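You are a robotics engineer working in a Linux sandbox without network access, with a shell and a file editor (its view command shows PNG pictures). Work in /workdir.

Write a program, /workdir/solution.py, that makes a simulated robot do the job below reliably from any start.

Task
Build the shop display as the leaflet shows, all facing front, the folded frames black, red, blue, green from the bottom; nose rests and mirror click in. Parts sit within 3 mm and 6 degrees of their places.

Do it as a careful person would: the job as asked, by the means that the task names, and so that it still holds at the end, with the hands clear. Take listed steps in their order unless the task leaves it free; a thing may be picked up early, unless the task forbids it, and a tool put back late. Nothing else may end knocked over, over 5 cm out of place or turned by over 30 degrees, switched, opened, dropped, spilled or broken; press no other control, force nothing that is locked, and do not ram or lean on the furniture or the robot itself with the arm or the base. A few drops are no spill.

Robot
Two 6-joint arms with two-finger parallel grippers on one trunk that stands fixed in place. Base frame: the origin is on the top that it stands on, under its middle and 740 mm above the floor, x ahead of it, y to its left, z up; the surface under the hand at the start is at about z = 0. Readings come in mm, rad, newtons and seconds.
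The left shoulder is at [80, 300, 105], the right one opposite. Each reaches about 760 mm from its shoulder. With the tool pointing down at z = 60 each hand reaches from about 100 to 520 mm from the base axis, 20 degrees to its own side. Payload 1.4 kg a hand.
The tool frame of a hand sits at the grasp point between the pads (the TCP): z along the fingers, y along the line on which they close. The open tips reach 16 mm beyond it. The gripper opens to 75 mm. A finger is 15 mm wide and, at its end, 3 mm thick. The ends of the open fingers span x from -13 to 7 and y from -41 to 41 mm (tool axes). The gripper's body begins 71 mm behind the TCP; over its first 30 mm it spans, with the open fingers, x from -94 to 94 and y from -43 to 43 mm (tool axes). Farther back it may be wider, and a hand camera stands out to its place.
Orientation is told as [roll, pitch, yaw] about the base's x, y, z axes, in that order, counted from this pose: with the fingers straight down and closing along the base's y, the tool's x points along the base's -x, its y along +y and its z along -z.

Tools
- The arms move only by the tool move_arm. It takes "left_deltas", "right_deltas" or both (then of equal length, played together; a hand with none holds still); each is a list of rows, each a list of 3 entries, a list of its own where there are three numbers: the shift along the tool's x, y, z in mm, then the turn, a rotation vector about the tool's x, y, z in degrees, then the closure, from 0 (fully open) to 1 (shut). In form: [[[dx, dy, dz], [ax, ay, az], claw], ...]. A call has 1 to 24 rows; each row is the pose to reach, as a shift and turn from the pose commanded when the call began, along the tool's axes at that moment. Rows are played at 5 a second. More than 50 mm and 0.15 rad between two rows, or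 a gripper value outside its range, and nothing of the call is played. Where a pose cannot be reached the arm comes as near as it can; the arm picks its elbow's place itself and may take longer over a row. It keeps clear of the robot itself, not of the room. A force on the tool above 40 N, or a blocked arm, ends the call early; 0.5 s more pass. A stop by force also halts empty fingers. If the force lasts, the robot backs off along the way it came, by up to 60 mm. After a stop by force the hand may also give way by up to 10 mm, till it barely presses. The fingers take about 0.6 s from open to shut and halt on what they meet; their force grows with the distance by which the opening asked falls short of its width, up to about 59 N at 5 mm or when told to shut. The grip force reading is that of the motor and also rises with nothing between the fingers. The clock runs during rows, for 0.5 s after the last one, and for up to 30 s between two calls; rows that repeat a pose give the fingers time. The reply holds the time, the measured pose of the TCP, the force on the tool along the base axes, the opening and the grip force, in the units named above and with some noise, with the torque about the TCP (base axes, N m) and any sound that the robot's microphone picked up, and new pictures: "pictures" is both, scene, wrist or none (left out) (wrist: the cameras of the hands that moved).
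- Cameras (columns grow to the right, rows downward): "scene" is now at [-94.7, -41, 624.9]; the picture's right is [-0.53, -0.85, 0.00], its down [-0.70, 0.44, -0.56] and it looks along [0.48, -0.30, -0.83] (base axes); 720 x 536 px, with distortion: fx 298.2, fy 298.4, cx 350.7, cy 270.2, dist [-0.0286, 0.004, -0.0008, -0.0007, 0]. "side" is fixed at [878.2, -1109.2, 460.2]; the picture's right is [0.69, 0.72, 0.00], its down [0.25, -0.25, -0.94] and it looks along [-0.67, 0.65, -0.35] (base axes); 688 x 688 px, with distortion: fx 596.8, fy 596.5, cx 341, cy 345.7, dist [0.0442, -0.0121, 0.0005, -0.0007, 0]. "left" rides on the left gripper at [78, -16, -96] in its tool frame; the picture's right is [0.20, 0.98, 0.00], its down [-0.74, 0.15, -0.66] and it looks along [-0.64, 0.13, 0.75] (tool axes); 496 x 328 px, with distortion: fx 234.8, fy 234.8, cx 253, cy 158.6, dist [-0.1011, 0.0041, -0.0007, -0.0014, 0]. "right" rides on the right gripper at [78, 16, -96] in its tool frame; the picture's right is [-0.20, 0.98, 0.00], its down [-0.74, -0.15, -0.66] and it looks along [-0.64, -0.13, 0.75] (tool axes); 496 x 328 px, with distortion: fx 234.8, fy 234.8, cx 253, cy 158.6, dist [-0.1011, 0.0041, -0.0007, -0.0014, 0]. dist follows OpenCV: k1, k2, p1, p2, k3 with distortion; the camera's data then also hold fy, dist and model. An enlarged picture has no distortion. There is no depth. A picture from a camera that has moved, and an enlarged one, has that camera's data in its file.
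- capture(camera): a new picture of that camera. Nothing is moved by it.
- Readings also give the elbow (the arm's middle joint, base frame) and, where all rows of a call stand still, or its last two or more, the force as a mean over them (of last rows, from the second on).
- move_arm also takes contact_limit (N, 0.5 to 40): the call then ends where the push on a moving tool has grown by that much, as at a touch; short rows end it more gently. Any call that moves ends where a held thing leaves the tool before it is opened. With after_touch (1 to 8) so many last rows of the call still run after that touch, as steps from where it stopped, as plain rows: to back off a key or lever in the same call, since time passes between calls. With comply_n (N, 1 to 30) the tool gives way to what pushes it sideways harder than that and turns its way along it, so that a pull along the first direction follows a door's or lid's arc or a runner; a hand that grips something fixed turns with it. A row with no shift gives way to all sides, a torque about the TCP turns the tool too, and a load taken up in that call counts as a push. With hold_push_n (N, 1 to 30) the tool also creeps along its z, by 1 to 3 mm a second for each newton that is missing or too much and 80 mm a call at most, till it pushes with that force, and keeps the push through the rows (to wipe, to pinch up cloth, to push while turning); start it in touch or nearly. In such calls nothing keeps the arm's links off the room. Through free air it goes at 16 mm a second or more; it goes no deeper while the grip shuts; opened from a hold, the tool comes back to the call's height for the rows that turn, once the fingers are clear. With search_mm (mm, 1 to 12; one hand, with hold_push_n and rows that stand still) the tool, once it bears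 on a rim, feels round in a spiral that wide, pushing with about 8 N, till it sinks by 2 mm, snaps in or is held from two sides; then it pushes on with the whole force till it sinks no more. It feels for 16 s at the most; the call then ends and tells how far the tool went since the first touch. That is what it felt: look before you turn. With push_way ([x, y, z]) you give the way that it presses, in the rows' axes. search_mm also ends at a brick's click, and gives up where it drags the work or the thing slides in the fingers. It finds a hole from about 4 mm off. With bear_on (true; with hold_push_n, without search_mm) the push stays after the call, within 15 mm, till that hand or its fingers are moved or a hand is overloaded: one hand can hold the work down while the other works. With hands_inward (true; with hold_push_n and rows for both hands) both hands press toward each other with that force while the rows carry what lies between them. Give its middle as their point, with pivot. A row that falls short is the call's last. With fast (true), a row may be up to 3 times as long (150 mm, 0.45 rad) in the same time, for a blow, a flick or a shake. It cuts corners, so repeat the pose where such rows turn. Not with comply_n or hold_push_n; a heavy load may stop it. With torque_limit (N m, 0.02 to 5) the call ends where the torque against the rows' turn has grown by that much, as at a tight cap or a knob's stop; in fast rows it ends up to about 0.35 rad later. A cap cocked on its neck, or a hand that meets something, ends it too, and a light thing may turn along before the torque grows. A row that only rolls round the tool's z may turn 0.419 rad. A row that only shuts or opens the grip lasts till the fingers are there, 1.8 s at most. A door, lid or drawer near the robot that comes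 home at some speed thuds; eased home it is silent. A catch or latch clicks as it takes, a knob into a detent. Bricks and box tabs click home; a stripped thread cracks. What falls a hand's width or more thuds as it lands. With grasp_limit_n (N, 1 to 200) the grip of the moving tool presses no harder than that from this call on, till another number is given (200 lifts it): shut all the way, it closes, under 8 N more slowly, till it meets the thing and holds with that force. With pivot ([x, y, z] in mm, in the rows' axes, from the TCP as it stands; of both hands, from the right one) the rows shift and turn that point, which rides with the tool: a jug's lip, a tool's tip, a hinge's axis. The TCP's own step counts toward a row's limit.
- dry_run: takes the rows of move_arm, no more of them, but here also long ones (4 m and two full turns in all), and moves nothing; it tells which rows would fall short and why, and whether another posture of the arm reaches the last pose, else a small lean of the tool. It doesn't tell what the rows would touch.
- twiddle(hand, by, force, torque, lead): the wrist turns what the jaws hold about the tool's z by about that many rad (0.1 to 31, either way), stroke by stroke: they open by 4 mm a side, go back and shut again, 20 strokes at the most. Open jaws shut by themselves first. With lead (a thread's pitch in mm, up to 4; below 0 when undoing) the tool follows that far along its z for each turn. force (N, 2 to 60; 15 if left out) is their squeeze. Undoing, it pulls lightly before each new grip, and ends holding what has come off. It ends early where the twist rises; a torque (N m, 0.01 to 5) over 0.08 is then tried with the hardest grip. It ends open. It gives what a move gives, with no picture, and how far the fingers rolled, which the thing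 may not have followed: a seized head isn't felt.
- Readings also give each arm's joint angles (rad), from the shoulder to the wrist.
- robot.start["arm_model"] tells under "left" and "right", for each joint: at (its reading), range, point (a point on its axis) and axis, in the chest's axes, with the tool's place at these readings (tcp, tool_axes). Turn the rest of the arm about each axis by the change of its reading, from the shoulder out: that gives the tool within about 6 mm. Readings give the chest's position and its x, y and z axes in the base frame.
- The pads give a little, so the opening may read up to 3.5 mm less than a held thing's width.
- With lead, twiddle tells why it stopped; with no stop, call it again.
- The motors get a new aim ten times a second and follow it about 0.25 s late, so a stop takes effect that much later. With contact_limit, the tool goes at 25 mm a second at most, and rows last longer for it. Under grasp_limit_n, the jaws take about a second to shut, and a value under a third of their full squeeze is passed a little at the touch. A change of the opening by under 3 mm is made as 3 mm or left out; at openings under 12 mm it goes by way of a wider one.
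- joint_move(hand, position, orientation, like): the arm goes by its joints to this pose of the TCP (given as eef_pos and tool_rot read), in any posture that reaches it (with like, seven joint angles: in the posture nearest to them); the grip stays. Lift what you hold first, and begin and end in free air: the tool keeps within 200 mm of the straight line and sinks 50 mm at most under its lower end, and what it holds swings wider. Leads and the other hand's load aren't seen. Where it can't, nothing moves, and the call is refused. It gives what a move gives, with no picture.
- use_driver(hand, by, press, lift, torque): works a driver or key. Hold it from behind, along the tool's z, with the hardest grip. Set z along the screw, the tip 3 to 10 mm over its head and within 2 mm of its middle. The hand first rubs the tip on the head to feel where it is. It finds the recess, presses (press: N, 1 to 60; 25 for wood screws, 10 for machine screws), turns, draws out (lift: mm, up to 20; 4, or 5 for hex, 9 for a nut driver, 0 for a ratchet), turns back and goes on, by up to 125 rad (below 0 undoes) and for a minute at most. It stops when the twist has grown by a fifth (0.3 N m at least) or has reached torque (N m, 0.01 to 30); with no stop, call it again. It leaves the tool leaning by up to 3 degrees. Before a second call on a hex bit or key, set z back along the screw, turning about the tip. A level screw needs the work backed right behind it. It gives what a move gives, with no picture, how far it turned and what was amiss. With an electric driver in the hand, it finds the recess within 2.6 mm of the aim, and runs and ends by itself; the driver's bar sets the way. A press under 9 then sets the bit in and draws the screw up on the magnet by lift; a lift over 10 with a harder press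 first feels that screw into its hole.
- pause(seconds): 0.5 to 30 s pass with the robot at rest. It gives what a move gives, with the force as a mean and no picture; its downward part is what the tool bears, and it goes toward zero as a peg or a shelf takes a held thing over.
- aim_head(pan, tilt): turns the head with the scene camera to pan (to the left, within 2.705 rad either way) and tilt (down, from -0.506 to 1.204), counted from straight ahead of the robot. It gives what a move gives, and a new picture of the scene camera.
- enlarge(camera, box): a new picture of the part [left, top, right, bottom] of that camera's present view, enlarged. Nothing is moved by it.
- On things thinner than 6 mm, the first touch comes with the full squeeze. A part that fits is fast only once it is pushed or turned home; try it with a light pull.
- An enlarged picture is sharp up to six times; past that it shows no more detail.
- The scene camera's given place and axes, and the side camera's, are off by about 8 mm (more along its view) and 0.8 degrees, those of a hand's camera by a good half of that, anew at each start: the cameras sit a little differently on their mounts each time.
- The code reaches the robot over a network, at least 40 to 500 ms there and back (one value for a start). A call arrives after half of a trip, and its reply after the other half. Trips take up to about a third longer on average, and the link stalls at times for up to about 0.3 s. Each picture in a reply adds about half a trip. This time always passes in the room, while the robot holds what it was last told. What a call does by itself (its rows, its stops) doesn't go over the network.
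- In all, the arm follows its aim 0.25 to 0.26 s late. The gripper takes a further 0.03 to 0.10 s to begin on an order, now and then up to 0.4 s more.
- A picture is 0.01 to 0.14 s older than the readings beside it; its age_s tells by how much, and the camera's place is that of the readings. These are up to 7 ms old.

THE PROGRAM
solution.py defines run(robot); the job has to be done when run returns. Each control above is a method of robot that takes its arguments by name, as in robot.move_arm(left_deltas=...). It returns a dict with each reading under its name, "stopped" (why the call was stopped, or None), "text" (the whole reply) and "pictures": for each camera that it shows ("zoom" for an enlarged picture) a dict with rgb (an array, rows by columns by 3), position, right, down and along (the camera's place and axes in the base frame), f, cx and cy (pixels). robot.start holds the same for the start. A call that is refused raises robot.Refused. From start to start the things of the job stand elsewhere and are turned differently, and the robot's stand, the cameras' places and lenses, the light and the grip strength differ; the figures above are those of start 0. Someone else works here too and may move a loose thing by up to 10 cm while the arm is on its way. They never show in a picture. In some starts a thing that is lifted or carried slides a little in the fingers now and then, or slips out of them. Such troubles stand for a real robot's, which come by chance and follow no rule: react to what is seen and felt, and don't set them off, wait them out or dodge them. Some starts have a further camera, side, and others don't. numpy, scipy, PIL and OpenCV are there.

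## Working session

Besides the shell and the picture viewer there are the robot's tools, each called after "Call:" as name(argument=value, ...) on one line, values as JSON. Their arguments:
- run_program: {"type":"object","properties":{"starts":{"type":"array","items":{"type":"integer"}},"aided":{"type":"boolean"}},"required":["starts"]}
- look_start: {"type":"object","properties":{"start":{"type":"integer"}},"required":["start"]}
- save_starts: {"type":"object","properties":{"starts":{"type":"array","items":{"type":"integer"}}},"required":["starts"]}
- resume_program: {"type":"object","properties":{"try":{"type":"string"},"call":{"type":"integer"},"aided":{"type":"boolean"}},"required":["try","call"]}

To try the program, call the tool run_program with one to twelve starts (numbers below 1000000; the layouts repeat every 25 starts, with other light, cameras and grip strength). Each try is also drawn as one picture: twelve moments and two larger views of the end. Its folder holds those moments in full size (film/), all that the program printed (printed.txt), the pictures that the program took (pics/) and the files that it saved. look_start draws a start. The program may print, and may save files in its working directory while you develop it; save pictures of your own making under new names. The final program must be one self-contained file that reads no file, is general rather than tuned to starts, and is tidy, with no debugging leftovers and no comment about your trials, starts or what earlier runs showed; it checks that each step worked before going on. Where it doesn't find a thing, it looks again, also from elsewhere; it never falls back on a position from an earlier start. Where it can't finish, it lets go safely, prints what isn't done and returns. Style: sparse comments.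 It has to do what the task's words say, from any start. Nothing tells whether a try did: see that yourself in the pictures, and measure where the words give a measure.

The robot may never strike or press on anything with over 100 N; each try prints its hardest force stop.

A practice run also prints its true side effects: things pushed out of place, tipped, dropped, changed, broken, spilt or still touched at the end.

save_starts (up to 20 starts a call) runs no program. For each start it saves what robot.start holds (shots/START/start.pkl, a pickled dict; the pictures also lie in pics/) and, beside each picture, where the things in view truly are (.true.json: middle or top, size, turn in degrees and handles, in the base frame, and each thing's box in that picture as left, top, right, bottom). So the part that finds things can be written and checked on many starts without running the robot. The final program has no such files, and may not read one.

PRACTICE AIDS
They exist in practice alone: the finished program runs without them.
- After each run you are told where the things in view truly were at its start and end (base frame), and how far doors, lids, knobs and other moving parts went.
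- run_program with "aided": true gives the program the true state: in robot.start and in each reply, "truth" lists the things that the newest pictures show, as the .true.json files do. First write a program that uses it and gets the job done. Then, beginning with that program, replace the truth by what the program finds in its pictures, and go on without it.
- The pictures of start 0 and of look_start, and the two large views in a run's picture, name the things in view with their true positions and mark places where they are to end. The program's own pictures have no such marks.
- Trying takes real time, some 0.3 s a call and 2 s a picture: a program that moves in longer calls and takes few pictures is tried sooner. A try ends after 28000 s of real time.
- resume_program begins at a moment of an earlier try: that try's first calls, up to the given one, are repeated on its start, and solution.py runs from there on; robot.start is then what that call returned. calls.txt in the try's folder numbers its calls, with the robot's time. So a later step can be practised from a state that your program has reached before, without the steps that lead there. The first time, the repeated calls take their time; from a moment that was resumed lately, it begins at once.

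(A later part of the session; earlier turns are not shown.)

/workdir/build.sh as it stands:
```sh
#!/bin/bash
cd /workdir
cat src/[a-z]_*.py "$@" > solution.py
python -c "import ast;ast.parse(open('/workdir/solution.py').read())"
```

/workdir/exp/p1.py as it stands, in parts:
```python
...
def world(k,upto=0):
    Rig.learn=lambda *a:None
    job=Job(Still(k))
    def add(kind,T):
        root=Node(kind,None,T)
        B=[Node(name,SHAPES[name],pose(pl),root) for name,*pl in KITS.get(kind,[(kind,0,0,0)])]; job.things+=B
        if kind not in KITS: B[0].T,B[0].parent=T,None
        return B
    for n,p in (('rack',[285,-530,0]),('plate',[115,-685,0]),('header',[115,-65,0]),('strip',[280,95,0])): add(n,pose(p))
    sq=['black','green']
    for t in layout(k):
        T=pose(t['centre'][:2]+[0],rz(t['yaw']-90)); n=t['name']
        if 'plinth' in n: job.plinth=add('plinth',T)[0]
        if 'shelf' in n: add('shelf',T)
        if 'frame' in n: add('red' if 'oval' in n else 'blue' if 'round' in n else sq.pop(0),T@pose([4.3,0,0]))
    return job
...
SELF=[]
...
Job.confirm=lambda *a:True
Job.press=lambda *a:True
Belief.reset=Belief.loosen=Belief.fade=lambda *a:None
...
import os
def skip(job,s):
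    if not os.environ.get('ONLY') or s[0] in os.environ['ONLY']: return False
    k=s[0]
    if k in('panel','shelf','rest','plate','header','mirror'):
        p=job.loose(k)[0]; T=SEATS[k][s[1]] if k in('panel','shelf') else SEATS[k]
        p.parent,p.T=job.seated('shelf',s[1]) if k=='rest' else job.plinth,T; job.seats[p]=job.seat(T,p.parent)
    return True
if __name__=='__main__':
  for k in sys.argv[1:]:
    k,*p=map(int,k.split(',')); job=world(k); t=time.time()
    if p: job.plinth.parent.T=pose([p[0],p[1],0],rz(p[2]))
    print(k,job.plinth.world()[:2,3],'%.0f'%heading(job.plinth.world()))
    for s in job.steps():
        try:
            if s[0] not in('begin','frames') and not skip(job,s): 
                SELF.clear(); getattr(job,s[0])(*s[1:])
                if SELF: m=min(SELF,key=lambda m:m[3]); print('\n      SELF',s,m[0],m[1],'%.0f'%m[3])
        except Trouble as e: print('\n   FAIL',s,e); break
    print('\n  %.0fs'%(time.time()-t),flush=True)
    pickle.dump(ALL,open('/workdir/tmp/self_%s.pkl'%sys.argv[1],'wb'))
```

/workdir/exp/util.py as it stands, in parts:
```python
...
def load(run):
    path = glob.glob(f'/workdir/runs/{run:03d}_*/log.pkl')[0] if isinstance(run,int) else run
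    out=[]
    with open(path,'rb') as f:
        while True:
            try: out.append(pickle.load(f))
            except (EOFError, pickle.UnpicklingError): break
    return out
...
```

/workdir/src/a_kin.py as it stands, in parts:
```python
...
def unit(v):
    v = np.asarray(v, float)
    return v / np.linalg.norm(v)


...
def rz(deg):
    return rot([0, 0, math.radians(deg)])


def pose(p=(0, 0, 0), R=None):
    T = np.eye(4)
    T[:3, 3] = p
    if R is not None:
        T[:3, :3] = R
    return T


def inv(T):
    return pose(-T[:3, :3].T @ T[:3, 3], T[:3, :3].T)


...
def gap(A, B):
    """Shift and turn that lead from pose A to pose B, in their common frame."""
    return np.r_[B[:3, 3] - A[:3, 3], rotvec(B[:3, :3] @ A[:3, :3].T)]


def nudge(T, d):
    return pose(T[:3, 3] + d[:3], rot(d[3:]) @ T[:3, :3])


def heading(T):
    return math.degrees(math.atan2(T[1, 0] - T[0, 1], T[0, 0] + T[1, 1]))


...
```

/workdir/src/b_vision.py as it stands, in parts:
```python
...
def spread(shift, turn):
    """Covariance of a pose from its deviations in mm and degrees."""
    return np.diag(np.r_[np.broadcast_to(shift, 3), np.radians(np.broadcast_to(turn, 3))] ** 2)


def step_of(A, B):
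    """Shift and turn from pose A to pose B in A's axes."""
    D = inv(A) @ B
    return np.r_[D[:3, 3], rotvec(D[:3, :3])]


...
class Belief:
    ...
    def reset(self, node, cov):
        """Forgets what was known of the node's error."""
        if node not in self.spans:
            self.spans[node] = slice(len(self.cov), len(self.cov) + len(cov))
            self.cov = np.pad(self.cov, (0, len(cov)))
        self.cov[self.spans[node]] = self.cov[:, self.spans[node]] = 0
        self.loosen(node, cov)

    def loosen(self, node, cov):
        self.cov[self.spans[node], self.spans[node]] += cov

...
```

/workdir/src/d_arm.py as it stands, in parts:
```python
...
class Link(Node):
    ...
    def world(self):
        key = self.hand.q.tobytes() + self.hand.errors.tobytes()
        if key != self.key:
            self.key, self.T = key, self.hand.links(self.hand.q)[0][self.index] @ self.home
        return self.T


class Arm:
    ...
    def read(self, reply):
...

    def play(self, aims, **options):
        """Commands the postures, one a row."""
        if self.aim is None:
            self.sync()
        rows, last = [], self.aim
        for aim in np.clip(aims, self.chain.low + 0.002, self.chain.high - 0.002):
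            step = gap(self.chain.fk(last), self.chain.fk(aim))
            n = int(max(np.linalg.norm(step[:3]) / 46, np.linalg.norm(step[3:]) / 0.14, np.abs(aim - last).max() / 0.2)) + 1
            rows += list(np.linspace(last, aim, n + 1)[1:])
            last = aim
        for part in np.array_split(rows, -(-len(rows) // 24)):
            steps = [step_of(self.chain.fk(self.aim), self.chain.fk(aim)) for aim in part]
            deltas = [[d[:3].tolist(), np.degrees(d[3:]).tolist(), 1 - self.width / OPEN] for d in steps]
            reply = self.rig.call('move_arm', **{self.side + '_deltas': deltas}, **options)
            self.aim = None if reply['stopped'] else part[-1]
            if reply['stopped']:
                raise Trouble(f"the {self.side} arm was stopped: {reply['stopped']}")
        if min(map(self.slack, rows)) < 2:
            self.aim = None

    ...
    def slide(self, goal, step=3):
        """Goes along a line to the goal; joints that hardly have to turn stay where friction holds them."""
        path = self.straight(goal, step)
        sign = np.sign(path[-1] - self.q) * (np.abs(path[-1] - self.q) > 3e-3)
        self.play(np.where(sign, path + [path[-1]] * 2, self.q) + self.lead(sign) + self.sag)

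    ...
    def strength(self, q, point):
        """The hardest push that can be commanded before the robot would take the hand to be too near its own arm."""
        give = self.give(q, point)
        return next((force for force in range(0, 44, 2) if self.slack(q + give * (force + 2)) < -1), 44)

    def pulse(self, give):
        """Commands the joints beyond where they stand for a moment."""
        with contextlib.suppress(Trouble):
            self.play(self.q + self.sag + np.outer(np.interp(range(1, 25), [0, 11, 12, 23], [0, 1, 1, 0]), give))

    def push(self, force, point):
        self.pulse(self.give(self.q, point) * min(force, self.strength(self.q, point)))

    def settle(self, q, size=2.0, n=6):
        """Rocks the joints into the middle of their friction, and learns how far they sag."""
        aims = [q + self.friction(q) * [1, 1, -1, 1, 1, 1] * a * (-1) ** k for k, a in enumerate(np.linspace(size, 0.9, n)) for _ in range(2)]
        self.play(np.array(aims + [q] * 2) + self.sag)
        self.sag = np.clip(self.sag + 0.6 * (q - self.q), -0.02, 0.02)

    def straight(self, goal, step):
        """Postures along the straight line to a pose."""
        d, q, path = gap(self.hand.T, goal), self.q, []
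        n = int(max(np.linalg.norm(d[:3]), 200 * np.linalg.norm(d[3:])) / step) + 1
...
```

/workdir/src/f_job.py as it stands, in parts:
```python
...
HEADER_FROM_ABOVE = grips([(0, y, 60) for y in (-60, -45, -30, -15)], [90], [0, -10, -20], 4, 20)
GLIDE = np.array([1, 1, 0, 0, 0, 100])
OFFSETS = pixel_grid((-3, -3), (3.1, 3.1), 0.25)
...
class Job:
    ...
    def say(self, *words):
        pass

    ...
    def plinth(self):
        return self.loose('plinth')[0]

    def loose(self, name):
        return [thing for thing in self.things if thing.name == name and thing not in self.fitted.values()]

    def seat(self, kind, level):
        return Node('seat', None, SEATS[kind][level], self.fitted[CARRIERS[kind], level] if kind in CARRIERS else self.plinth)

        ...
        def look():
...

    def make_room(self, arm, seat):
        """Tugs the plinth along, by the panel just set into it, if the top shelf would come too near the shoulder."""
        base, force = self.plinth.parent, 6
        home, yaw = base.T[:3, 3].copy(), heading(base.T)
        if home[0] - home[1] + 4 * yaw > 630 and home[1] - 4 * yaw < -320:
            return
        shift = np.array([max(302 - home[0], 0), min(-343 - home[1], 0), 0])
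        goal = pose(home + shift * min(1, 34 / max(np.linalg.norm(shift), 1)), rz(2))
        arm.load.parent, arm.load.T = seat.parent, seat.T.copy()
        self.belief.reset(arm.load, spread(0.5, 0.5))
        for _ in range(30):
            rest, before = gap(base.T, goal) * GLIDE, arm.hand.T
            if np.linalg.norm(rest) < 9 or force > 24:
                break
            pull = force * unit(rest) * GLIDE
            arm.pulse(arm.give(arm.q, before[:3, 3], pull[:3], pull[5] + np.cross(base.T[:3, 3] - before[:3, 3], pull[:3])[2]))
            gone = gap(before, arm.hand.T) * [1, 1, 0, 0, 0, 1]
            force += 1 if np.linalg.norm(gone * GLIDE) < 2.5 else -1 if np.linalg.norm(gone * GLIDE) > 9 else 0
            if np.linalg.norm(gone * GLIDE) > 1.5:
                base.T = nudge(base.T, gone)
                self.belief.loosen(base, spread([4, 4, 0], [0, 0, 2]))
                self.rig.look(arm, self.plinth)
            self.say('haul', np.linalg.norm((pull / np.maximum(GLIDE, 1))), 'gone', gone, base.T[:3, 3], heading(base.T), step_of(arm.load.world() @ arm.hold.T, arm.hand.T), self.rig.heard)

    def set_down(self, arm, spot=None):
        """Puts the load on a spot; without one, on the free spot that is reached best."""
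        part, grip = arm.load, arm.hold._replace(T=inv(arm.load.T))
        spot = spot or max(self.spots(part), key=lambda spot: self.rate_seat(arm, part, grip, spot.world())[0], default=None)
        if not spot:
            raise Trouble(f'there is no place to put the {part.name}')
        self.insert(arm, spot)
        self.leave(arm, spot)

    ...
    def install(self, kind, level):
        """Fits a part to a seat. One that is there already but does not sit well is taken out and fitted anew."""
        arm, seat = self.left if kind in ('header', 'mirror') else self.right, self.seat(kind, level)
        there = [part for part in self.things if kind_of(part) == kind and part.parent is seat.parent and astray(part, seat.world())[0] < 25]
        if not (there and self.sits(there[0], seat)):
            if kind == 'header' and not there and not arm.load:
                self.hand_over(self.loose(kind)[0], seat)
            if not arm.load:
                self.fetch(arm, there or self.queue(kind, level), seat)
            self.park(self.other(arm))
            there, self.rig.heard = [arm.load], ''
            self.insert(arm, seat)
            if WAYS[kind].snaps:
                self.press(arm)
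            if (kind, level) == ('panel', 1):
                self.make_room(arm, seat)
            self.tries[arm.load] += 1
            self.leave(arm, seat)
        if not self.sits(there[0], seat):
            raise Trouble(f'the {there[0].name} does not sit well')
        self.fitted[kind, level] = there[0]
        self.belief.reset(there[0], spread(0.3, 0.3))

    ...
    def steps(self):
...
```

Call:
run_program(starts=[34,27], aided=true)

```text
start 34: the program ran to its end; ended at 405 s after 155 calls; force stops 0; side effects: none; picture: runs/030_start34/film.png
truly, at the start (base frame, mm): display plinth middle [266.0, -331.0, 10.0], turned 89.0 degrees; stepped side panel middle [283.0, -558.0, 91.0], turned 90.0 degrees; stepped side panel middle [283.0, -502.0, 91.0], turned 90.0 degrees; display shelf middle [410.0, -67.0, 6.0], turned 96.0 degrees; new square frame middle [261.0, -698.0, 21.0], turned 71.0 degrees; display shelf middle [329.0, -76.0, 6.0], turned 85.0 degrees; new oval frame middle [420.0, -723.0, 20.0], turned 85.0 degrees; display shelf middle [256.0, -74.0, 6.0], turned 92.0 degrees; new round frame middle [185.0, -686.0, 23.0], turned 94.0 degrees; display shelf middle [188.0, -82.0, 6.0], turned 91.0 degrees; new square frame middle [362.0, -673.0, 21.0], turned 77.0 degrees; header board middle [115.0, -65.0, 38.0], turned 90.0 degrees; name plate middle [115.0, -685.0, 21.0], turned 90.0 degrees; nose rest middle [205.0, 95.0, 20.0], turned 90.0 degrees; nose rest middle [270.0, 95.0, 20.0], turned 90.0 degrees; nose rest middle [335.0, 95.0, 20.0], turned 90.0 degrees
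truly, at the end (base frame, mm): display plinth middle [300.0, -343.0, 10.0], turned 92.0 degrees; stepped side panel middle [291.0, -441.0, 95.0], turned 92.0 degrees; stepped side panel middle [286.0, -276.0, 95.0], turned 92.0 degrees; display shelf middle [410.0, -67.0, 6.0], turned 96.0 degrees; new square frame middle [261.0, -698.0, 21.0], turned 71.0 degrees; display shelf middle [329.0, -76.0, 6.0], turned 85.0 degrees; new oval frame middle [420.0, -723.0, 20.0], turned 85.0 degrees; display shelf middle [256.0, -74.0, 6.0], turned 92.0 degrees; new round frame middle [185.0, -686.0, 23.0], turned 94.0 degrees; display shelf middle [188.0, -82.0, 6.0], turned 91.0 degrees; new square frame middle [362.0, -673.0, 21.0], turned 77.0 degrees; header board middle [115.0, -65.0, 38.0], turned 90.0 degrees; name plate middle [115.0, -685.0, 21.0], turned 90.0 degrees; nose rest middle [205.0, 95.0, 20.0], turned 90.0 degrees; nose rest middle [270.0, 95.0, 20.0], turned 90.0 degrees; nose rest middle [335.0, 95.0, 20.0], turned 90.0 degrees

start 27: the program ran to its end; ended at 309 s after 121 calls; force stops 0; side effects: none; picture: runs/030_start27/film.png
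truly, at the start (base frame, mm): display plinth middle [272.0, -322.0, 10.0], turned 86.0 degrees; stepped side panel middle [283.0, -558.0, 91.0], turned 90.0 degrees; stepped side panel middle [283.0, -502.0, 91.0], turned 90.0 degrees; display shelf middle [415.0, -53.0, 6.0], turned 81.0 degrees; new square frame middle [235.0, -694.0, 21.0], turned 94.0 degrees; display shelf middle [328.0, -81.0, 6.0], turned 88.0 degrees; new oval frame middle [386.0, -671.0, 20.0], turned 80.0 degrees; display shelf middle [257.0, -40.0, 6.0], turned 89.0 degrees; new round frame middle [165.0, -667.0, 23.0], turned 80.0 degrees; display shelf middle [186.0, -80.0, 6.0], turned 92.0 degrees; new square frame middle [309.0, -719.0, 21.0], turned 101.0 degrees; header board middle [115.0, -65.0, 38.0], turned 90.0 degrees; name plate middle [115.0, -685.0, 21.0], turned 90.0 degrees; nose rest middle [205.0, 95.0, 20.0], turned 90.0 degrees; nose rest middle [270.0, 95.0, 20.0], turned 90.0 degrees; nose rest middle [335.0, 95.0, 20.0], turned 90.0 degrees
truly, at the end (base frame, mm): display plinth middle [300.0, -342.0, 10.0], turned 86.0 degrees; stepped side panel middle [281.0, -439.0, 95.0], turned 86.0 degrees; stepped side panel middle [292.0, -274.0, 95.0], turned 86.0 degrees; display shelf middle [415.0, -53.0, 6.0], turned 81.0 degrees; new square frame middle [235.0, -694.0, 21.0], turned 94.0 degrees; display shelf middle [328.0, -81.0, 6.0], turned 88.0 degrees; new oval frame middle [386.0, -671.0, 20.0], turned 80.0 degrees; display shelf middle [257.0, -40.0, 6.0], turned 89.0 degrees; new round frame middle [165.0, -667.0, 23.0], turned 80.0 degrees; display shelf middle [186.0, -80.0, 6.0], turned 92.0 degrees; new square frame middle [309.0, -719.0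, 21.0], turned 101.0 degrees; header board middle [115.0, -65.0, 38.0], turned 90.0 degrees; name plate middle [115.0, -685.0, 21.0], turned 90.0 degrees; nose rest middle [205.0, 95.0, 20.0], turned 90.0 degrees; nose rest middle [270.0, 95.0, 20.0], turned 90.0 degrees; nose rest middle [335.0, 95.0, 20.0], turned 90.0 degrees
```

```bash
cd /workdir && python exp/sum.py 030; for r in 030_start34 030_start27; do grep -h -A1 haul runs/$r/say.txt | grep -v look | cut -c1-200; done
```

```text
## 030_start27
 [0 expectstri] [0 calibrate] [18 panel0]hs [59 panel1]hDDDDDDDDDDDDDDDDDDDDDs
## 030_start34
 [0 expectstri] [0 calibrate] [18 panel0]hs [55 panel1]hDDDDDDDDDDDDDDDDDDDDDDDDDDDs
87 haul 6.00 gone [-0.3 0.1 -0.0 | 0.0 0.0 -0.2] [ 264.7  -330.41   -0.2 ] -1.63 [-0.5 -0.4 -1.0 | -0.2 -0.0 0.1] 
88 haul 7.00 gone [0.2 -0.1 -0.0 | -0.0 -0.0 -0.1] [ 264.7  -330.41   -0.2 ] -1.63 [-0.7 -0.5 -1.0 | -0.1 -0.1 0.2] 
89 haul 8.00 gone [-0.0 0.0 0.0 | -0.0 0.0 -0.1] [ 264.7  -330.41   -0.2 ] -1.63 [-0.7 -0.4 -1.2 | -0.1 -0.0 0.3] 
90 haul 9.00 gone [0.0 0.0 0.0 | -0.0 -0.0 -0.1] [ 264.7  -330.41   -0.2 ] -1.63 [-0.7 -0.4 -1.2 | -0.1 -0.1 0.4] 
91 haul 10.00 gone [0.1 -0.1 0.0 | -0.0 -0.0 -0.1] [ 264.7  -330.41   -0.2 ] -1.63 [-0.8 -0.5 -1.4 | -0.0 -0.1 0.5] 
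92 haul 11.00 gone [0.0 -0.1 0.0 | -0.0 0.0 0.0] [ 264.7  -330.41   -0.2 ] -1.63 [-0.8 -0.5 -1.4 | 0.0 -0.0 0.5] 
93 haul 12.00 gone [0.1 -0.1 0.0 | -0.0 -0.0 0.0] [ 264.7  -330.41   -0.2 ] -1.63 [-1.0 -0.6 -1.4 | 0.1 -0.1 0.5] 
94 haul 13.00 gone [-0.2 -0.2 0.0 | -0.0 0.0 -0.0] [ 264.7  -330.41   -0.2 ] -1.63 [-0.8 -0.8 -1.5 | 0.1 -0.1 0.5] 
95 haul 14.00 gone [0.4 -0.5 0.0 | 0.0 -0.0 -0.0] [ 264.7  -330.41   -0.2 ] -1.63 [-1.2 -1.3 -1.7 | 0.0 -0.2 0.5] 
96 haul 15.00 gone [0.3 -0.3 -0.0 | -0.0 -0.0 -0.0] [ 264.7  -330.41   -0.2 ] -1.63 [-1.5 -1.6 -1.7 | 0.0 -0.3 0.5] 
97 haul 16.00 gone [0.8 -0.2 0.0 | -0.0 -0.0 0.0] [ 264.7  -330.41   -0.2 ] -1.63 [-2.3 -1.8 -1.9 | 0.1 -0.4 0.5] 
98 haul 17.00 gone [0.9 -0.2 0.0 | 0.0 -0.0 0.1] [ 264.7  -330.41   -0.2 ] -1.63 [-3.2 -1.9 -2.0 | 0.0 -0.7 0.4] 
99 haul 18.00 gone [1.1 -0.1 0.0 | -0.0 -0.0 -0.0] [ 264.7  -330.41   -0.2 ] -1.63 [-4.3 -2.1 -2.1 | 0.0 -0.9 0.4] 
103 haul 19.00 gone [37.6 -15.3 0.0 | -0.0 -0.0 -0.7] [ 312.87 -350.22   -0.2 ] -3.03 [2.2 2.3 -3.2 | 3.1 -10.2 -0.4] 
107 haul 18.00 gone [-16.2 9.6 0.0 | 0.0 0.0 2.6] [ 288.84 -336.73   -0.21] 0.40 [0.0 -0.8 -2.5 | 0.4 -6.2 0.5] 
111 haul 17.00 gone [25.5 -13.2 0.0 | -0.0 -0.0 0.2] [ 318.04 -354.2    -0.21] 0.06 [2.5 3.3 -5.0 | 3.6 -12.2 -0.3] 
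115 haul 16.00 gone [-7.5 4.1 0.0 | 0.0 0.0 0.7] [ 308.06 -347.97   -0.21] 0.48 [1.0 1.2 -5.2 | 2.5 -10.3 -0.6] 
116 haul 16.00 gone [-0.7 0.5 0.0 | 0.0 0.0 0.3] [ 308.06 -347.97   -0.21] 0.48 [1.7 1.8 -5.2 | 2.3 -10.2 -0.8] 
120 haul 17.00 gone [-19.2 11.3 0.0 | 0.0 0.0 1.5] [ 284.74 -333.65   -0.22] 2.60 [1.3 -1.4 -5.2 | -0.7 -5.8 -0.0] 
124 haul 16.00 gone [18.4 -10.0 0.0 | -0.0 -0.0 -1.3] [ 308.03 -347.67   -0.22] 0.86 [2.3 2.5 -5.4 | 2.2 -10.0 -0.6] 
128 haul 15.00 gone [1.3 -1.0 0.0 | -0.0 -0.0 0.3] [ 308.16 -347.67   -0.2 ] 0.86 [0.7 0.5 -4.7 | 0.9 -9.6 -1.7] 
132 haul 16.00 gone [-17.3 9.0 0.0 | 0.0 0.0 1.0] [ 288.24 -335.92   -0.21] 2.41 [0.8 -2.1 -4.6 | -1.6 -5.7 -1.0] 
133 haul 15.00 gone [0.3 -0.3 0.0 | -0.0 -0.0 -0.5] [ 288.24 -335.92   -0.21] 2.41 [0.6 -2.4 -4.7 | -1.5 -5.8 -0.6] 
137 haul 16.00 gone [29.7 -15.6 0.0 | -0.0 -0.0 -0.9] [ 323.74 -357.11   -0.21] 0.66 [2.6 3.3 -7.4 | 2.5 -12.6 -1.6] 
141 haul 15.00 gone [-6.9 4.5 0.0 | 0.0 0.0 0.2] [ 314.16 -349.63   -0.21] 1.19 [1.1 0.5 -7.6 | 1.5 -10.9 -1.3] 
145 haul 15.00 gone [-0.7 1.2 0.0 | 0.0 0.0 0.7] [ 313.98 -349.53   -0.21] 1.17 [1.7 1.5 -7.7 | 1.1 -10.8 -1.8] 
149 haul 16.00 gone [-13.1 5.7 0.0 | 0.0 0.0 0.4] [ 299.85 -341.65   -0.22] 1.72 [1.9 -0.6 -7.6 | -0.6 -7.9 -1.5] 
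89 haul 6.00 gone [-0.1 -0.1 0.0 | 0.0 -0.0 -0.1] [ 269.87 -319.45   -0.24] -3.64 [-0.9 -0.1 -0.2 | -0.3 -0.2 -0.3] 
90 haul 7.00 gone [-0.2 -0.3 0.0 | -0.0 0.0 -0.1] [ 269.87 -319.45   -0.24] -3.64 [-0.8 -0.5 -0.3 | -0.3 -0.1 -0.2] 
91 haul 8.00 gone [-0.0 -0.0 0.0 | 0.0 -0.0 -0.1] [ 269.87 -319.45   -0.24] -3.64 [-0.7 -0.5 -0.3 | -0.3 -0.2 -0.1] 
92 haul 9.00 gone [-0.1 0.1 0.0 | 0.0 0.0 -0.1] [ 269.87 -319.45   -0.24] -3.64 [-0.7 -0.4 -0.4 | -0.3 -0.1 -0.1] 
93 haul 10.00 gone [0.2 -0.4 0.0 | -0.0 -0.0 -0.1] [ 269.87 -319.45   -0.24] -3.64 [-0.8 -0.8 -0.6 | -0.3 -0.2 0.0] 
94 haul 11.00 gone [0.1 -0.1 0.0 | -0.0 -0.0 -0.1] [ 269.87 -319.45   -0.24] -3.64 [-0.9 -0.8 -0.6 | -0.3 -0.2 0.1] 
95 haul 12.00 gone [0.2 0.1 0.0 | -0.0 -0.0 0.0] [ 269.87 -319.45   -0.24] -3.64 [-1.1 -0.8 -0.7 | -0.3 -0.2 0.1] 
96 haul 13.00 gone [0.1 0.3 0.0 | 0.0 0.0 -0.0] [ 269.87 -319.45   -0.24] -3.64 [-1.2 -0.5 -0.8 | -0.3 -0.2 0.2] 
97 haul 14.00 gone [0.1 -0.2 0.0 | -0.0 -0.0 -0.0] [ 269.87 -319.45   -0.24] -3.64 [-1.3 -0.7 -0.9 | -0.3 -0.2 0.2] 
98 haul 15.00 gone [0.4 -0.2 0.0 | -0.0 -0.0 0.0] [ 269.87 -319.45   -0.24] -3.64 [-1.7 -0.8 -1.0 | -0.2 -0.3 0.1] 
99 haul 16.00 gone [0.6 -0.6 0.0 | -0.0 -0.0 0.1] [ 269.87 -319.45   -0.24] -3.64 [-2.3 -1.3 -1.0 | -0.1 -0.4 0.1] 
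100 haul 17.00 gone [0.9 -0.6 -0.0 | -0.0 -0.0 0.0] [ 269.87 -319.45   -0.24] -3.64 [-3.2 -1.8 -0.9 | -0.0 -0.6 0.0] 
101 haul 18.00 gone [1.1 -0.4 0.0 | -0.0 -0.0 0.1] [ 269.87 -319.45   -0.24] -3.64 [-4.4 -2.1 -1.1 | 0.1 -0.9 -0.1] 
105 haul 19.00 gone [22.1 -13.5 -0.0 | -0.0 -0.0 -0.1] [ 298.05 -339.7    -0.24] -3.76 [0.8 3.6 -0.3 | 3.5 -6.2 -0.1] 
109 haul 18.00 gone [1.7 -1.3 0.0 | -0.0 -0.0 0.7] [ 298.4  -339.85   -0.25] -3.74 [-0.4 2.8 -0.3 | 3.6 -6.5 -0.8] 
110 haul 19.00 gone [-0.3 -0.8 0.0 | 0.0 -0.0 0.1] [ 298.4  -339.85   -0.25] -3.74 [-0.2 2.0 -0.5 | 3.6 -6.5 -0.9] 
111 haul 20.00 gone [-0.1 -0.1 0.0 | 0.0 0.0 -0.0] [ 298.4  -339.85   -0.25] -3.74 [-0.1 2.0 -0.5 | 3.6 -6.5 -0.9] 
112 haul 21.00 gone [0.1 0.1 0.0 | 0.0 -0.0 0.1] [ 298.4  -339.85   -0.25] -3.74 [-0.2 2.1 -0.6 | 3.5 -6.5 -0.9] 
113 haul 22.00 gone [-0.1 -0.1 -0.0 | 0.0 -0.0 -0.0] [ 298.4  -339.85   -0.25] -3.74 [-0.2 2.0 -0.6 | 3.4 -6.5 -0.9] 
114 haul 23.00 gone [0.1 0.5 0.0 | 0.0 -0.0 0.1] [ 298.4  -339.85   -0.25] -3.74 [-0.3 2.5 -0.8 | 3.4 -6.5 -1.1] 
115 haul 24.00 gone [0.1 0.5 -0.0 | 0.0 -0.0 0.1] [ 298.4  -339.85   -0.25] -3.74 [-0.4 3.0 -0.5 | 3.2 -6.6 -1.1] 
```

```bash
cd /workdir && python - <<'E'
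p='src/d_arm.py'; s=open(p).read()
a=s.index('    def pulse(self'); b=s.index('    def settle(')
s=s[:a]+'''    def push(self, force, point):
        """Bears down on a point for a moment."""
        effort = np.interp(range(1, 25), [0, 11, 12, 23], [0, 1, 1, 0]) * min(force, self.strength(self.q, point))
        with contextlib.suppress(Trouble):
            self.play(self.q + self.sag + np.outer(effort, self.give(self.q, point)))

    def tug(self, goal, force, twist):
        """Pulls at a pose, so briefly that a thing which breaks loose does not slide far."""
        q, give = self.straight(goal, 50)[-1], self.give(self.q, goal[:3, 3], force, twist)
        self.play(q + self.sag + np.outer([0.25, 0.5, 0.7, 1, 0.65, 0.3, 0, 0], give), stride=2.8, fast=True)

'''+s[b:]
s=s.replace("def play(self, aims, **options):","def play(self, aims, stride=1, **options):").replace("np.abs(aim - last).max() / 0.2)) + 1","np.abs(aim - last).max() / 0.2) / stride) + 1")
open(p,'w').write(s)
p='src/f_job.py'; s=open(p).read()
a=s.index('    def make_room('); b=s.index('    def set_down(')
s=s[:a]+'''    def make_room(self, arm, seat):
        """Tugs the plinth along, by the panel just set into it, if the top shelf would come too near the shoulder."""
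        base, force = self.plinth.parent, 10
        home, yaw = base.T[:3, 3].copy(), heading(base.T)
        if home[0] - home[1] + 4 * yaw > 630 and home[1] - 4 * yaw < -320:
            return
        shift = np.array([max(302 - home[0], 0), min(-343 - home[1], 0), 0])
        goal, hold = pose(home + shift * min(1, 38 / max(np.linalg.norm(shift), 1)), rz(2)), inv(base.T) @ arm.hand.T
        arm.load.parent, arm.load.T = seat.parent, seat.T.copy()
        self.belief.reset(arm.load, spread(0.5, 0.5))
        for _ in range(30):
            rest, before = gap(base.T, goal) * GLIDE, arm.hand.T
            if np.linalg.norm(rest) < 8 or force > 34:
                break
            pull = force * unit(rest) * GLIDE
            arm.tug(base.T @ hold, pull[:3], pull[5] + np.cross(base.T[:3, 3] - before[:3, 3], pull[:3])[2])
            base.T = nudge(base.T, gap(before, arm.hand.T) * [1, 1, 0, 0, 0, 0])
            self.belief.loosen(base, spread([3, 3, 0], [0, 0, 1.5]))
            self.rig.look(arm, self.plinth)
            gone = np.linalg.norm(rest - gap(base.T, goal) * GLIDE)
            self.say('haul', force, 'gone', gone, base.T[:3, 3], heading(base.T), step_of(arm.load.world() @ arm.hold.T, arm.hand.T), self.rig.heard)
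            force += np.clip(0.4 * (6 - gone), -2, 2)

'''+s[b:]
s=s.replace("GLIDE = np.array([1, 1, 0, 0, 0, 100])","GLIDE = np.array([1, 1, 0, 0, 0, 170])")
s=s.replace('''                self.make_room(arm, seat)
''','''                with contextlib.suppress(Trouble):
                    self.make_room(arm, seat)
''')
open(p,'w').write(s)
E
./build.sh exp/dev.py; ls runs/030_start27/ckpt*; echo '{"stop":4,"from":"/workdir/runs/030_start27/ckpt_03_call59.pkl"}' > dev.json
```

```text
runs/030_start27/ckpt_00_call0.pkl
runs/030_start27/ckpt_01_call0.pkl
runs/030_start27/ckpt_02_call18.pkl
runs/030_start27/ckpt_03_call59.pkl
runs/030_start27/ckpt_04_call121.pkl
```

Call:
resume_program(try="030_start27", call=59)

```text
start 27: the program ran to its end; ended at 235 s after 73 calls; force stops 0; side effects: none; picture: runs/031_start27/film.png
truly, at the start (base frame, mm): display plinth middle [272.0, -322.0, 10.0], turned 86.0 degrees; stepped side panel middle [283.0, -558.0, 91.0], turned 90.0 degrees; stepped side panel middle [283.0, -502.0, 91.0], turned 90.0 degrees; display shelf middle [415.0, -53.0, 6.0], turned 81.0 degrees; new square frame middle [235.0, -694.0, 21.0], turned 94.0 degrees; display shelf middle [328.0, -81.0, 6.0], turned 88.0 degrees; new oval frame middle [386.0, -671.0, 20.0], turned 80.0 degrees; display shelf middle [257.0, -40.0, 6.0], turned 89.0 degrees; new round frame middle [165.0, -667.0, 23.0], turned 80.0 degrees; display shelf middle [186.0, -80.0, 6.0], turned 92.0 degrees; new square frame middle [309.0, -719.0, 21.0], turned 101.0 degrees; header board middle [115.0, -65.0, 38.0], turned 90.0 degrees; name plate middle [115.0, -685.0, 21.0], turned 90.0 degrees; nose rest middle [205.0, 95.0, 20.0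], turned 90.0 degrees; nose rest middle [270.0, 95.0, 20.0], turned 90.0 degrees; nose rest middle [335.0, 95.0, 20.0], turned 90.0 degrees
truly, at the end (base frame, mm): display plinth middle [296.0, -342.0, 10.0], turned 91.0 degrees; stepped side panel middle [285.0, -440.0, 95.0], turned 91.0 degrees; stepped side panel middle [283.0, -274.0, 95.0], turned 91.0 degrees; display shelf middle [415.0, -53.0, 6.0], turned 81.0 degrees; new square frame middle [235.0, -694.0, 21.0], turned 94.0 degrees; display shelf middle [328.0, -81.0, 6.0], turned 88.0 degrees; new oval frame middle [386.0, -671.0, 20.0], turned 80.0 degrees; display shelf middle [257.0, -40.0, 6.0], turned 89.0 degrees; new round frame middle [165.0, -667.0, 23.0], turned 80.0 degrees; display shelf middle [186.0, -80.0, 6.0], turned 92.0 degrees; new square frame middle [309.0, -719.0, 21.0], turned 101.0 degrees; header board middle [115.0, -65.0, 38.0], turned 90.0 degrees; name plate middle [115.0, -685.0, 21.0], turned 90.0 degrees; nose rest middle [205.0, 95.0, 20.0], turned 90.0 degrees; nose rest middle [270.0, 95.0, 20.0], turned 90.0 degrees; nose rest middle [335.0, 95.0, 20.0], turned 90.0 degrees
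```

```bash
cd /workdir && python exp/sum.py 031; grep -h -A1 haul runs/031*/say.txt | grep -v look | cut -c1-200
```

```text
## 031_start27
 [59 panel1]hDDDDDDDDs
98 haul 10 gone 0.41 [ 270.11 -319.45   -0.27] -3.59 [0.6 0.1 0.6 | 0.3 0.6 -0.3] 
102 haul 12.00 gone 0.31 [ 270.03 -319.75   -0.28] -3.60 [1.0 -0.6 0.6 | 0.3 0.6 -0.2] 
106 haul 14.00 gone 0.11 [ 270.09 -319.83   -0.29] -3.59 [0.7 -0.7 0.7 | 0.3 0.5 -0.1] 
110 haul 16.00 gone 0.82 [ 270.62 -320.08   -0.3 ] -3.39 [0.7 -0.1 0.8 | 0.3 0.4 -0.2] 
114 haul 18.00 gone 0.80 [ 271.22 -320.26   -0.31] -3.23 [0.4 0.4 0.9 | 0.4 0.2 -0.3] 
118 haul 20.00 gone 1.11 [ 271.75 -321.07   -0.32] -3.04 [1.0 -0.1 0.7 | 0.5 0.1 -0.1] 
122 haul 21.96 gone 19.41 [ 286.65 -332.57   -0.31] -1.45 [2.3 2.2 0.3 | 2.4 -3.5 0.3] 
126 haul 19.96 gone 12.44 [ 294.51 -338.97   -0.3 ] 0.98 [1.3 0.9 -2.1 | 1.6 -2.4 0.3] 
```

```bash
cd /workdir && python - <<'E'
p='src/d_arm.py'; s=open(p).read()
s=s.replace("[0.25, 0.5, 0.7, 1, 0.65, 0.3, 0, 0]","[0.25, 0.45, 0.55, 1, 0.4, 0.1, 0, 0]")
open(p,'w').write(s)
p='src/f_job.py'; s=open(p).read()
s=s.replace("base, force = self.plinth.parent, 10","base, force = self.plinth.parent, 15").replace("min(1, 38 / max","min(1, 37 / max").replace("force > 34:","force > 40:").replace("np.clip(0.4 * (6 - gone), -2, 2)","np.clip(0.5 * (6 - gone), -2.5, 2.5)")
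open(p,'w').write(s)
p='exp/p1.py'; s=open(p).read()
s=s.replace("if 'plinth' in n: job.plinth=add('plinth',T)[0]","if 'plinth' in n: add('plinth',T)")
s=s.replace("Job.press=lambda *a:True","""Job.press=lambda s,arm:s.clicked.add(arm.load)
def mr(s,arm,seat):
    base=s.plinth.parent; home, yaw = base.T[:3, 3].copy(), heading(base.T)
    if home[0] - home[1] + 4 * yaw > 630 and home[1] - 4 * yaw < -320: return
    shift = np.array([max(302 - home[0], 0), min(-343 - home[1], 0), 0]); hold=inv(base.T)@arm.hand.T
    goal = pose(home + shift * min(1, 37 / max(np.linalg.norm(shift), 1)), rz(2)); d=gap(base.T,goal); n=np.linalg.norm(d*GLIDE)
    base.T=nudge(base.T,d*max(0,1-6/n)); arm.slide(base.T@hold); print('DRAG',base.T[:2,3],'%.0f'%heading(base.T),end=' ')
Job.make_room=mr""")
a=s.index('def skip(')
s=s[:a]+'''def skip(job,s):
    if not os.environ.get('ONLY') or s[1] in os.environ['ONLY'].split(','): return False
    if s[0]=='install' and s[1]!='frame':
        p=job.loose(s[1])[0]; seat=job.seat(*s[1:]); p.parent,p.T=seat.parent,seat.T; job.fitted[s[1:]]=p
    return True
if __name__=='__main__':
  for k in sys.argv[1:]:
    k,*p=map(int,k.split(',')); job=world(k); t=time.time()
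    if p: job.plinth.parent.T=pose([p[0],p[1],0],rz(p[2]))
    print(k,job.plinth.world()[:2,3],'%.0f'%heading(job.plinth.world()))
    for s in job.steps():
        try:
            if s[0] not in('expect','calibrate') and not skip(job,s): 
                SELF.clear(); getattr(job,s[0])(*s[1:])
                if SELF: m=min(SELF,key=lambda m:m[3]); print('SELF%.0f'%m[3],end=' ') if m[3]<6 else 0
        except Trouble as e: print('\\n   FAIL',s,e); break
    print('\\n  %.0fs'%(time.time()-t),flush=True)
'''
open(p,'w').write(s)
E
cd exp; (timeout 560 python p1.py 2 1 > ../tmp/a.txt 2>&1 & timeout 560 python p1.py 5 9 > ../tmp/b.txt 2>&1; wait); cat ../tmp/a.txt ../tmp/b.txt
```

```text
2 [ 272. -322.] -4
| panel 7.0 x283 r(22,0,32)w0t0 | panel 7.0 x283 r(22,0,32)w0t0 DRAG [ 297.58 -339.91] 1 | shelf 5.7 x415 r(0,-25,10)w90t-20 | shelf 7.0 x328 r(0,0,10)w90t0 | shelf 7.0 x257 r(0,0,10)w90t0 | shelf 7.0 x186 r(0,-48,10)w90t10 | rest 7.0 x270 r(0,0,16)w90t-10 | rest 7.0 x205 r(0,0,16)w90t0 | rest 5.7 x400 r(-2,0,11)w0t-25 | rest 7.0 x335 r(-2,0,11)w0t-15 | plate 7.0 x115 r(0,0,29)w-90t0 | black later 7.0 | red later 0.5 RELAY 7.0 x215 y-130 w90 r(-6,48,35)w-90t-15 | blue later 7.0 | green later 7.0 r(0,-45,60)w90t-20 l(0,75,55)w-90t-65 | mirror 7.0 x140 l(-12,8,171)w-90t-55 | black 7.0 x239 r(-6,-48,35)w-90t-15 | red 7.0 x215 r(-6,-48,35)w-90t-15 | blue 7.0 x169 r(-6,-48,35)w-90t-15 | green 7.0 x313 r(-6,-48,35)w-90t-35 
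  25s
1 [ 313. -344.] 0
| panel 7.0 x283 r(22,0,32)w0t0 | panel 7.0 x283 r(22,0,32)w0t0 | shelf 7.0 x420 r(0,0,10)w90t0 | shelf 7.0 x325 r(0,0,10)w90t0 | shelf 7.0 x262 r(0,0,10)w90t0 | shelf 7.0 x188 r(0,-48,10)w90t10 | rest 7.0 x270 r(0,0,16)w90t-10 | rest 7.0 x205 r(0,0,16)w90t0 | rest 6.2 x400 r(-2,0,11)w0t-25 | rest 7.0 x335 r(-2,0,11)w0t-15 | plate 7.0 x115 r(0,0,29)w-90t0 | black later 7.0 | red later 3.8 RELAY 7.0 x215 y-130 w90 r(-6,48,35)w-90t-15 | blue later 7.0 | green later 0.5 RELAY 7.0 x215 y-79 w90 r(-6,48,35)w-90t-25 r(0,-45,60)w90t-20 l(0,75,55)w-90t-65 | mirror 7.0 x140 l(-12,8,171)w-90t-55 | black 7.0 x240 r(-6,-48,35)w-90t-15 | red 7.0 x215 r(-6,-48,35)w-90t-15 | blue 7.0 x197 r(-6,-48,35)w-90t-15 | green 7.0 x215 r(-6,-48,35)w-90t-15 
  22s
5 [ 294. -319.] -5
| panel 7.0 x283 r(22,0,32)w0t0 | panel 7.0 x283 r(22,0,32)w0t0 DRAG [ 300.53 -338.6 ] 1 | shelf 7.0 x357 r(0,0,10)w90t0 | shelf 7.0 x270 r(0,0,10)w90t0 | shelf 3.5 x432 RELAY 5.7 x265 y-55 w0 l(0,25,10)w-90t-20 r(0,0,10)w90t0 | shelf 7.0 x187 r(0,-48,10)w90t10 | rest 7.0 x270 r(0,0,16)w90t-10 | rest 7.0 x205 r(0,0,16)w90t0 | rest 5.7 x400 r(-2,0,11)w0t-25 | rest 7.0 x335 r(-2,0,11)w0t-15 | plate 7.0 x115 r(0,0,29)w-90t0 | black later 7.0 | red later 0.5 RELAY 7.0 x215 y-130 w90 r(-6,48,35)w-90t-15 | blue later 7.0 | green later 0.5 RELAY 7.0 x215 y-79 w90 r(-6,48,35)w-90t-15 r(0,-30,60)w90t-20 l(0,75,55)w-90t-65 | mirror 7.0 x140 l(-12,8,171)w-90t-55 | black 7.0 x277 r(-6,-48,35)w-90t-15 | red 7.0 x215 r(-6,-48,35)w-90t-15 | blue 7.0 x209 r(-6,-48,35)w-90t-15 | green 7.0 x215 r(-6,-48,35)w-90t-15 
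  32s
9 [ 266. -331.] -1
| panel 7.0 x283 r(22,0,32)w0t0 | panel 7.0 x283 r(22,0,32)w0t0 DRAG [ 295.57 -340.86] 2 | shelf 7.0 x410 r(0,25,10)w90t10 | shelf 7.0 x329 r(0,0,10)w90t0 | shelf 7.0 x256 r(0,0,10)w90t0 | shelf 7.0 x188 r(0,-48,10)w90t10 | rest 7.0 x270 r(0,0,16)w90t-10 | rest 7.0 x205 r(0,0,16)w90t0 | rest 5.7 x400 r(-2,0,11)w0t-25 | rest 7.0 x335 r(-2,0,11)w0t-15 | plate 7.0 x115 r(0,0,29)w-90t0 | black later 7.0 | red later 0.5 RELAY 7.0 x215 y-130 w90 r(-6,58,35)w-90t-25 | blue later 7.0 | green later 0.5 RELAY 7.0 x215 y-79 w90 r(-6,48,35)w-90t-15 r(0,-45,60)w90t-20 l(0,75,55)w-90t-65 | mirror 7.0 x140 l(-12,8,171)w-90t-55 | black 7.0 x265 r(-6,-48,35)w-90t-15 | red 7.0 x215 r(-6,-48,35)w-90t-15 | blue 7.0 x189 r(-6,-48,35)w-90t-15 | green 7.0 x215 r(-6,-48,35)w-90t-15 
  26s
```

```bash
cd /workdir && ./build.sh exp/dev.py; echo '{"stop":99}' > dev.json
```

```text
(no output)
```

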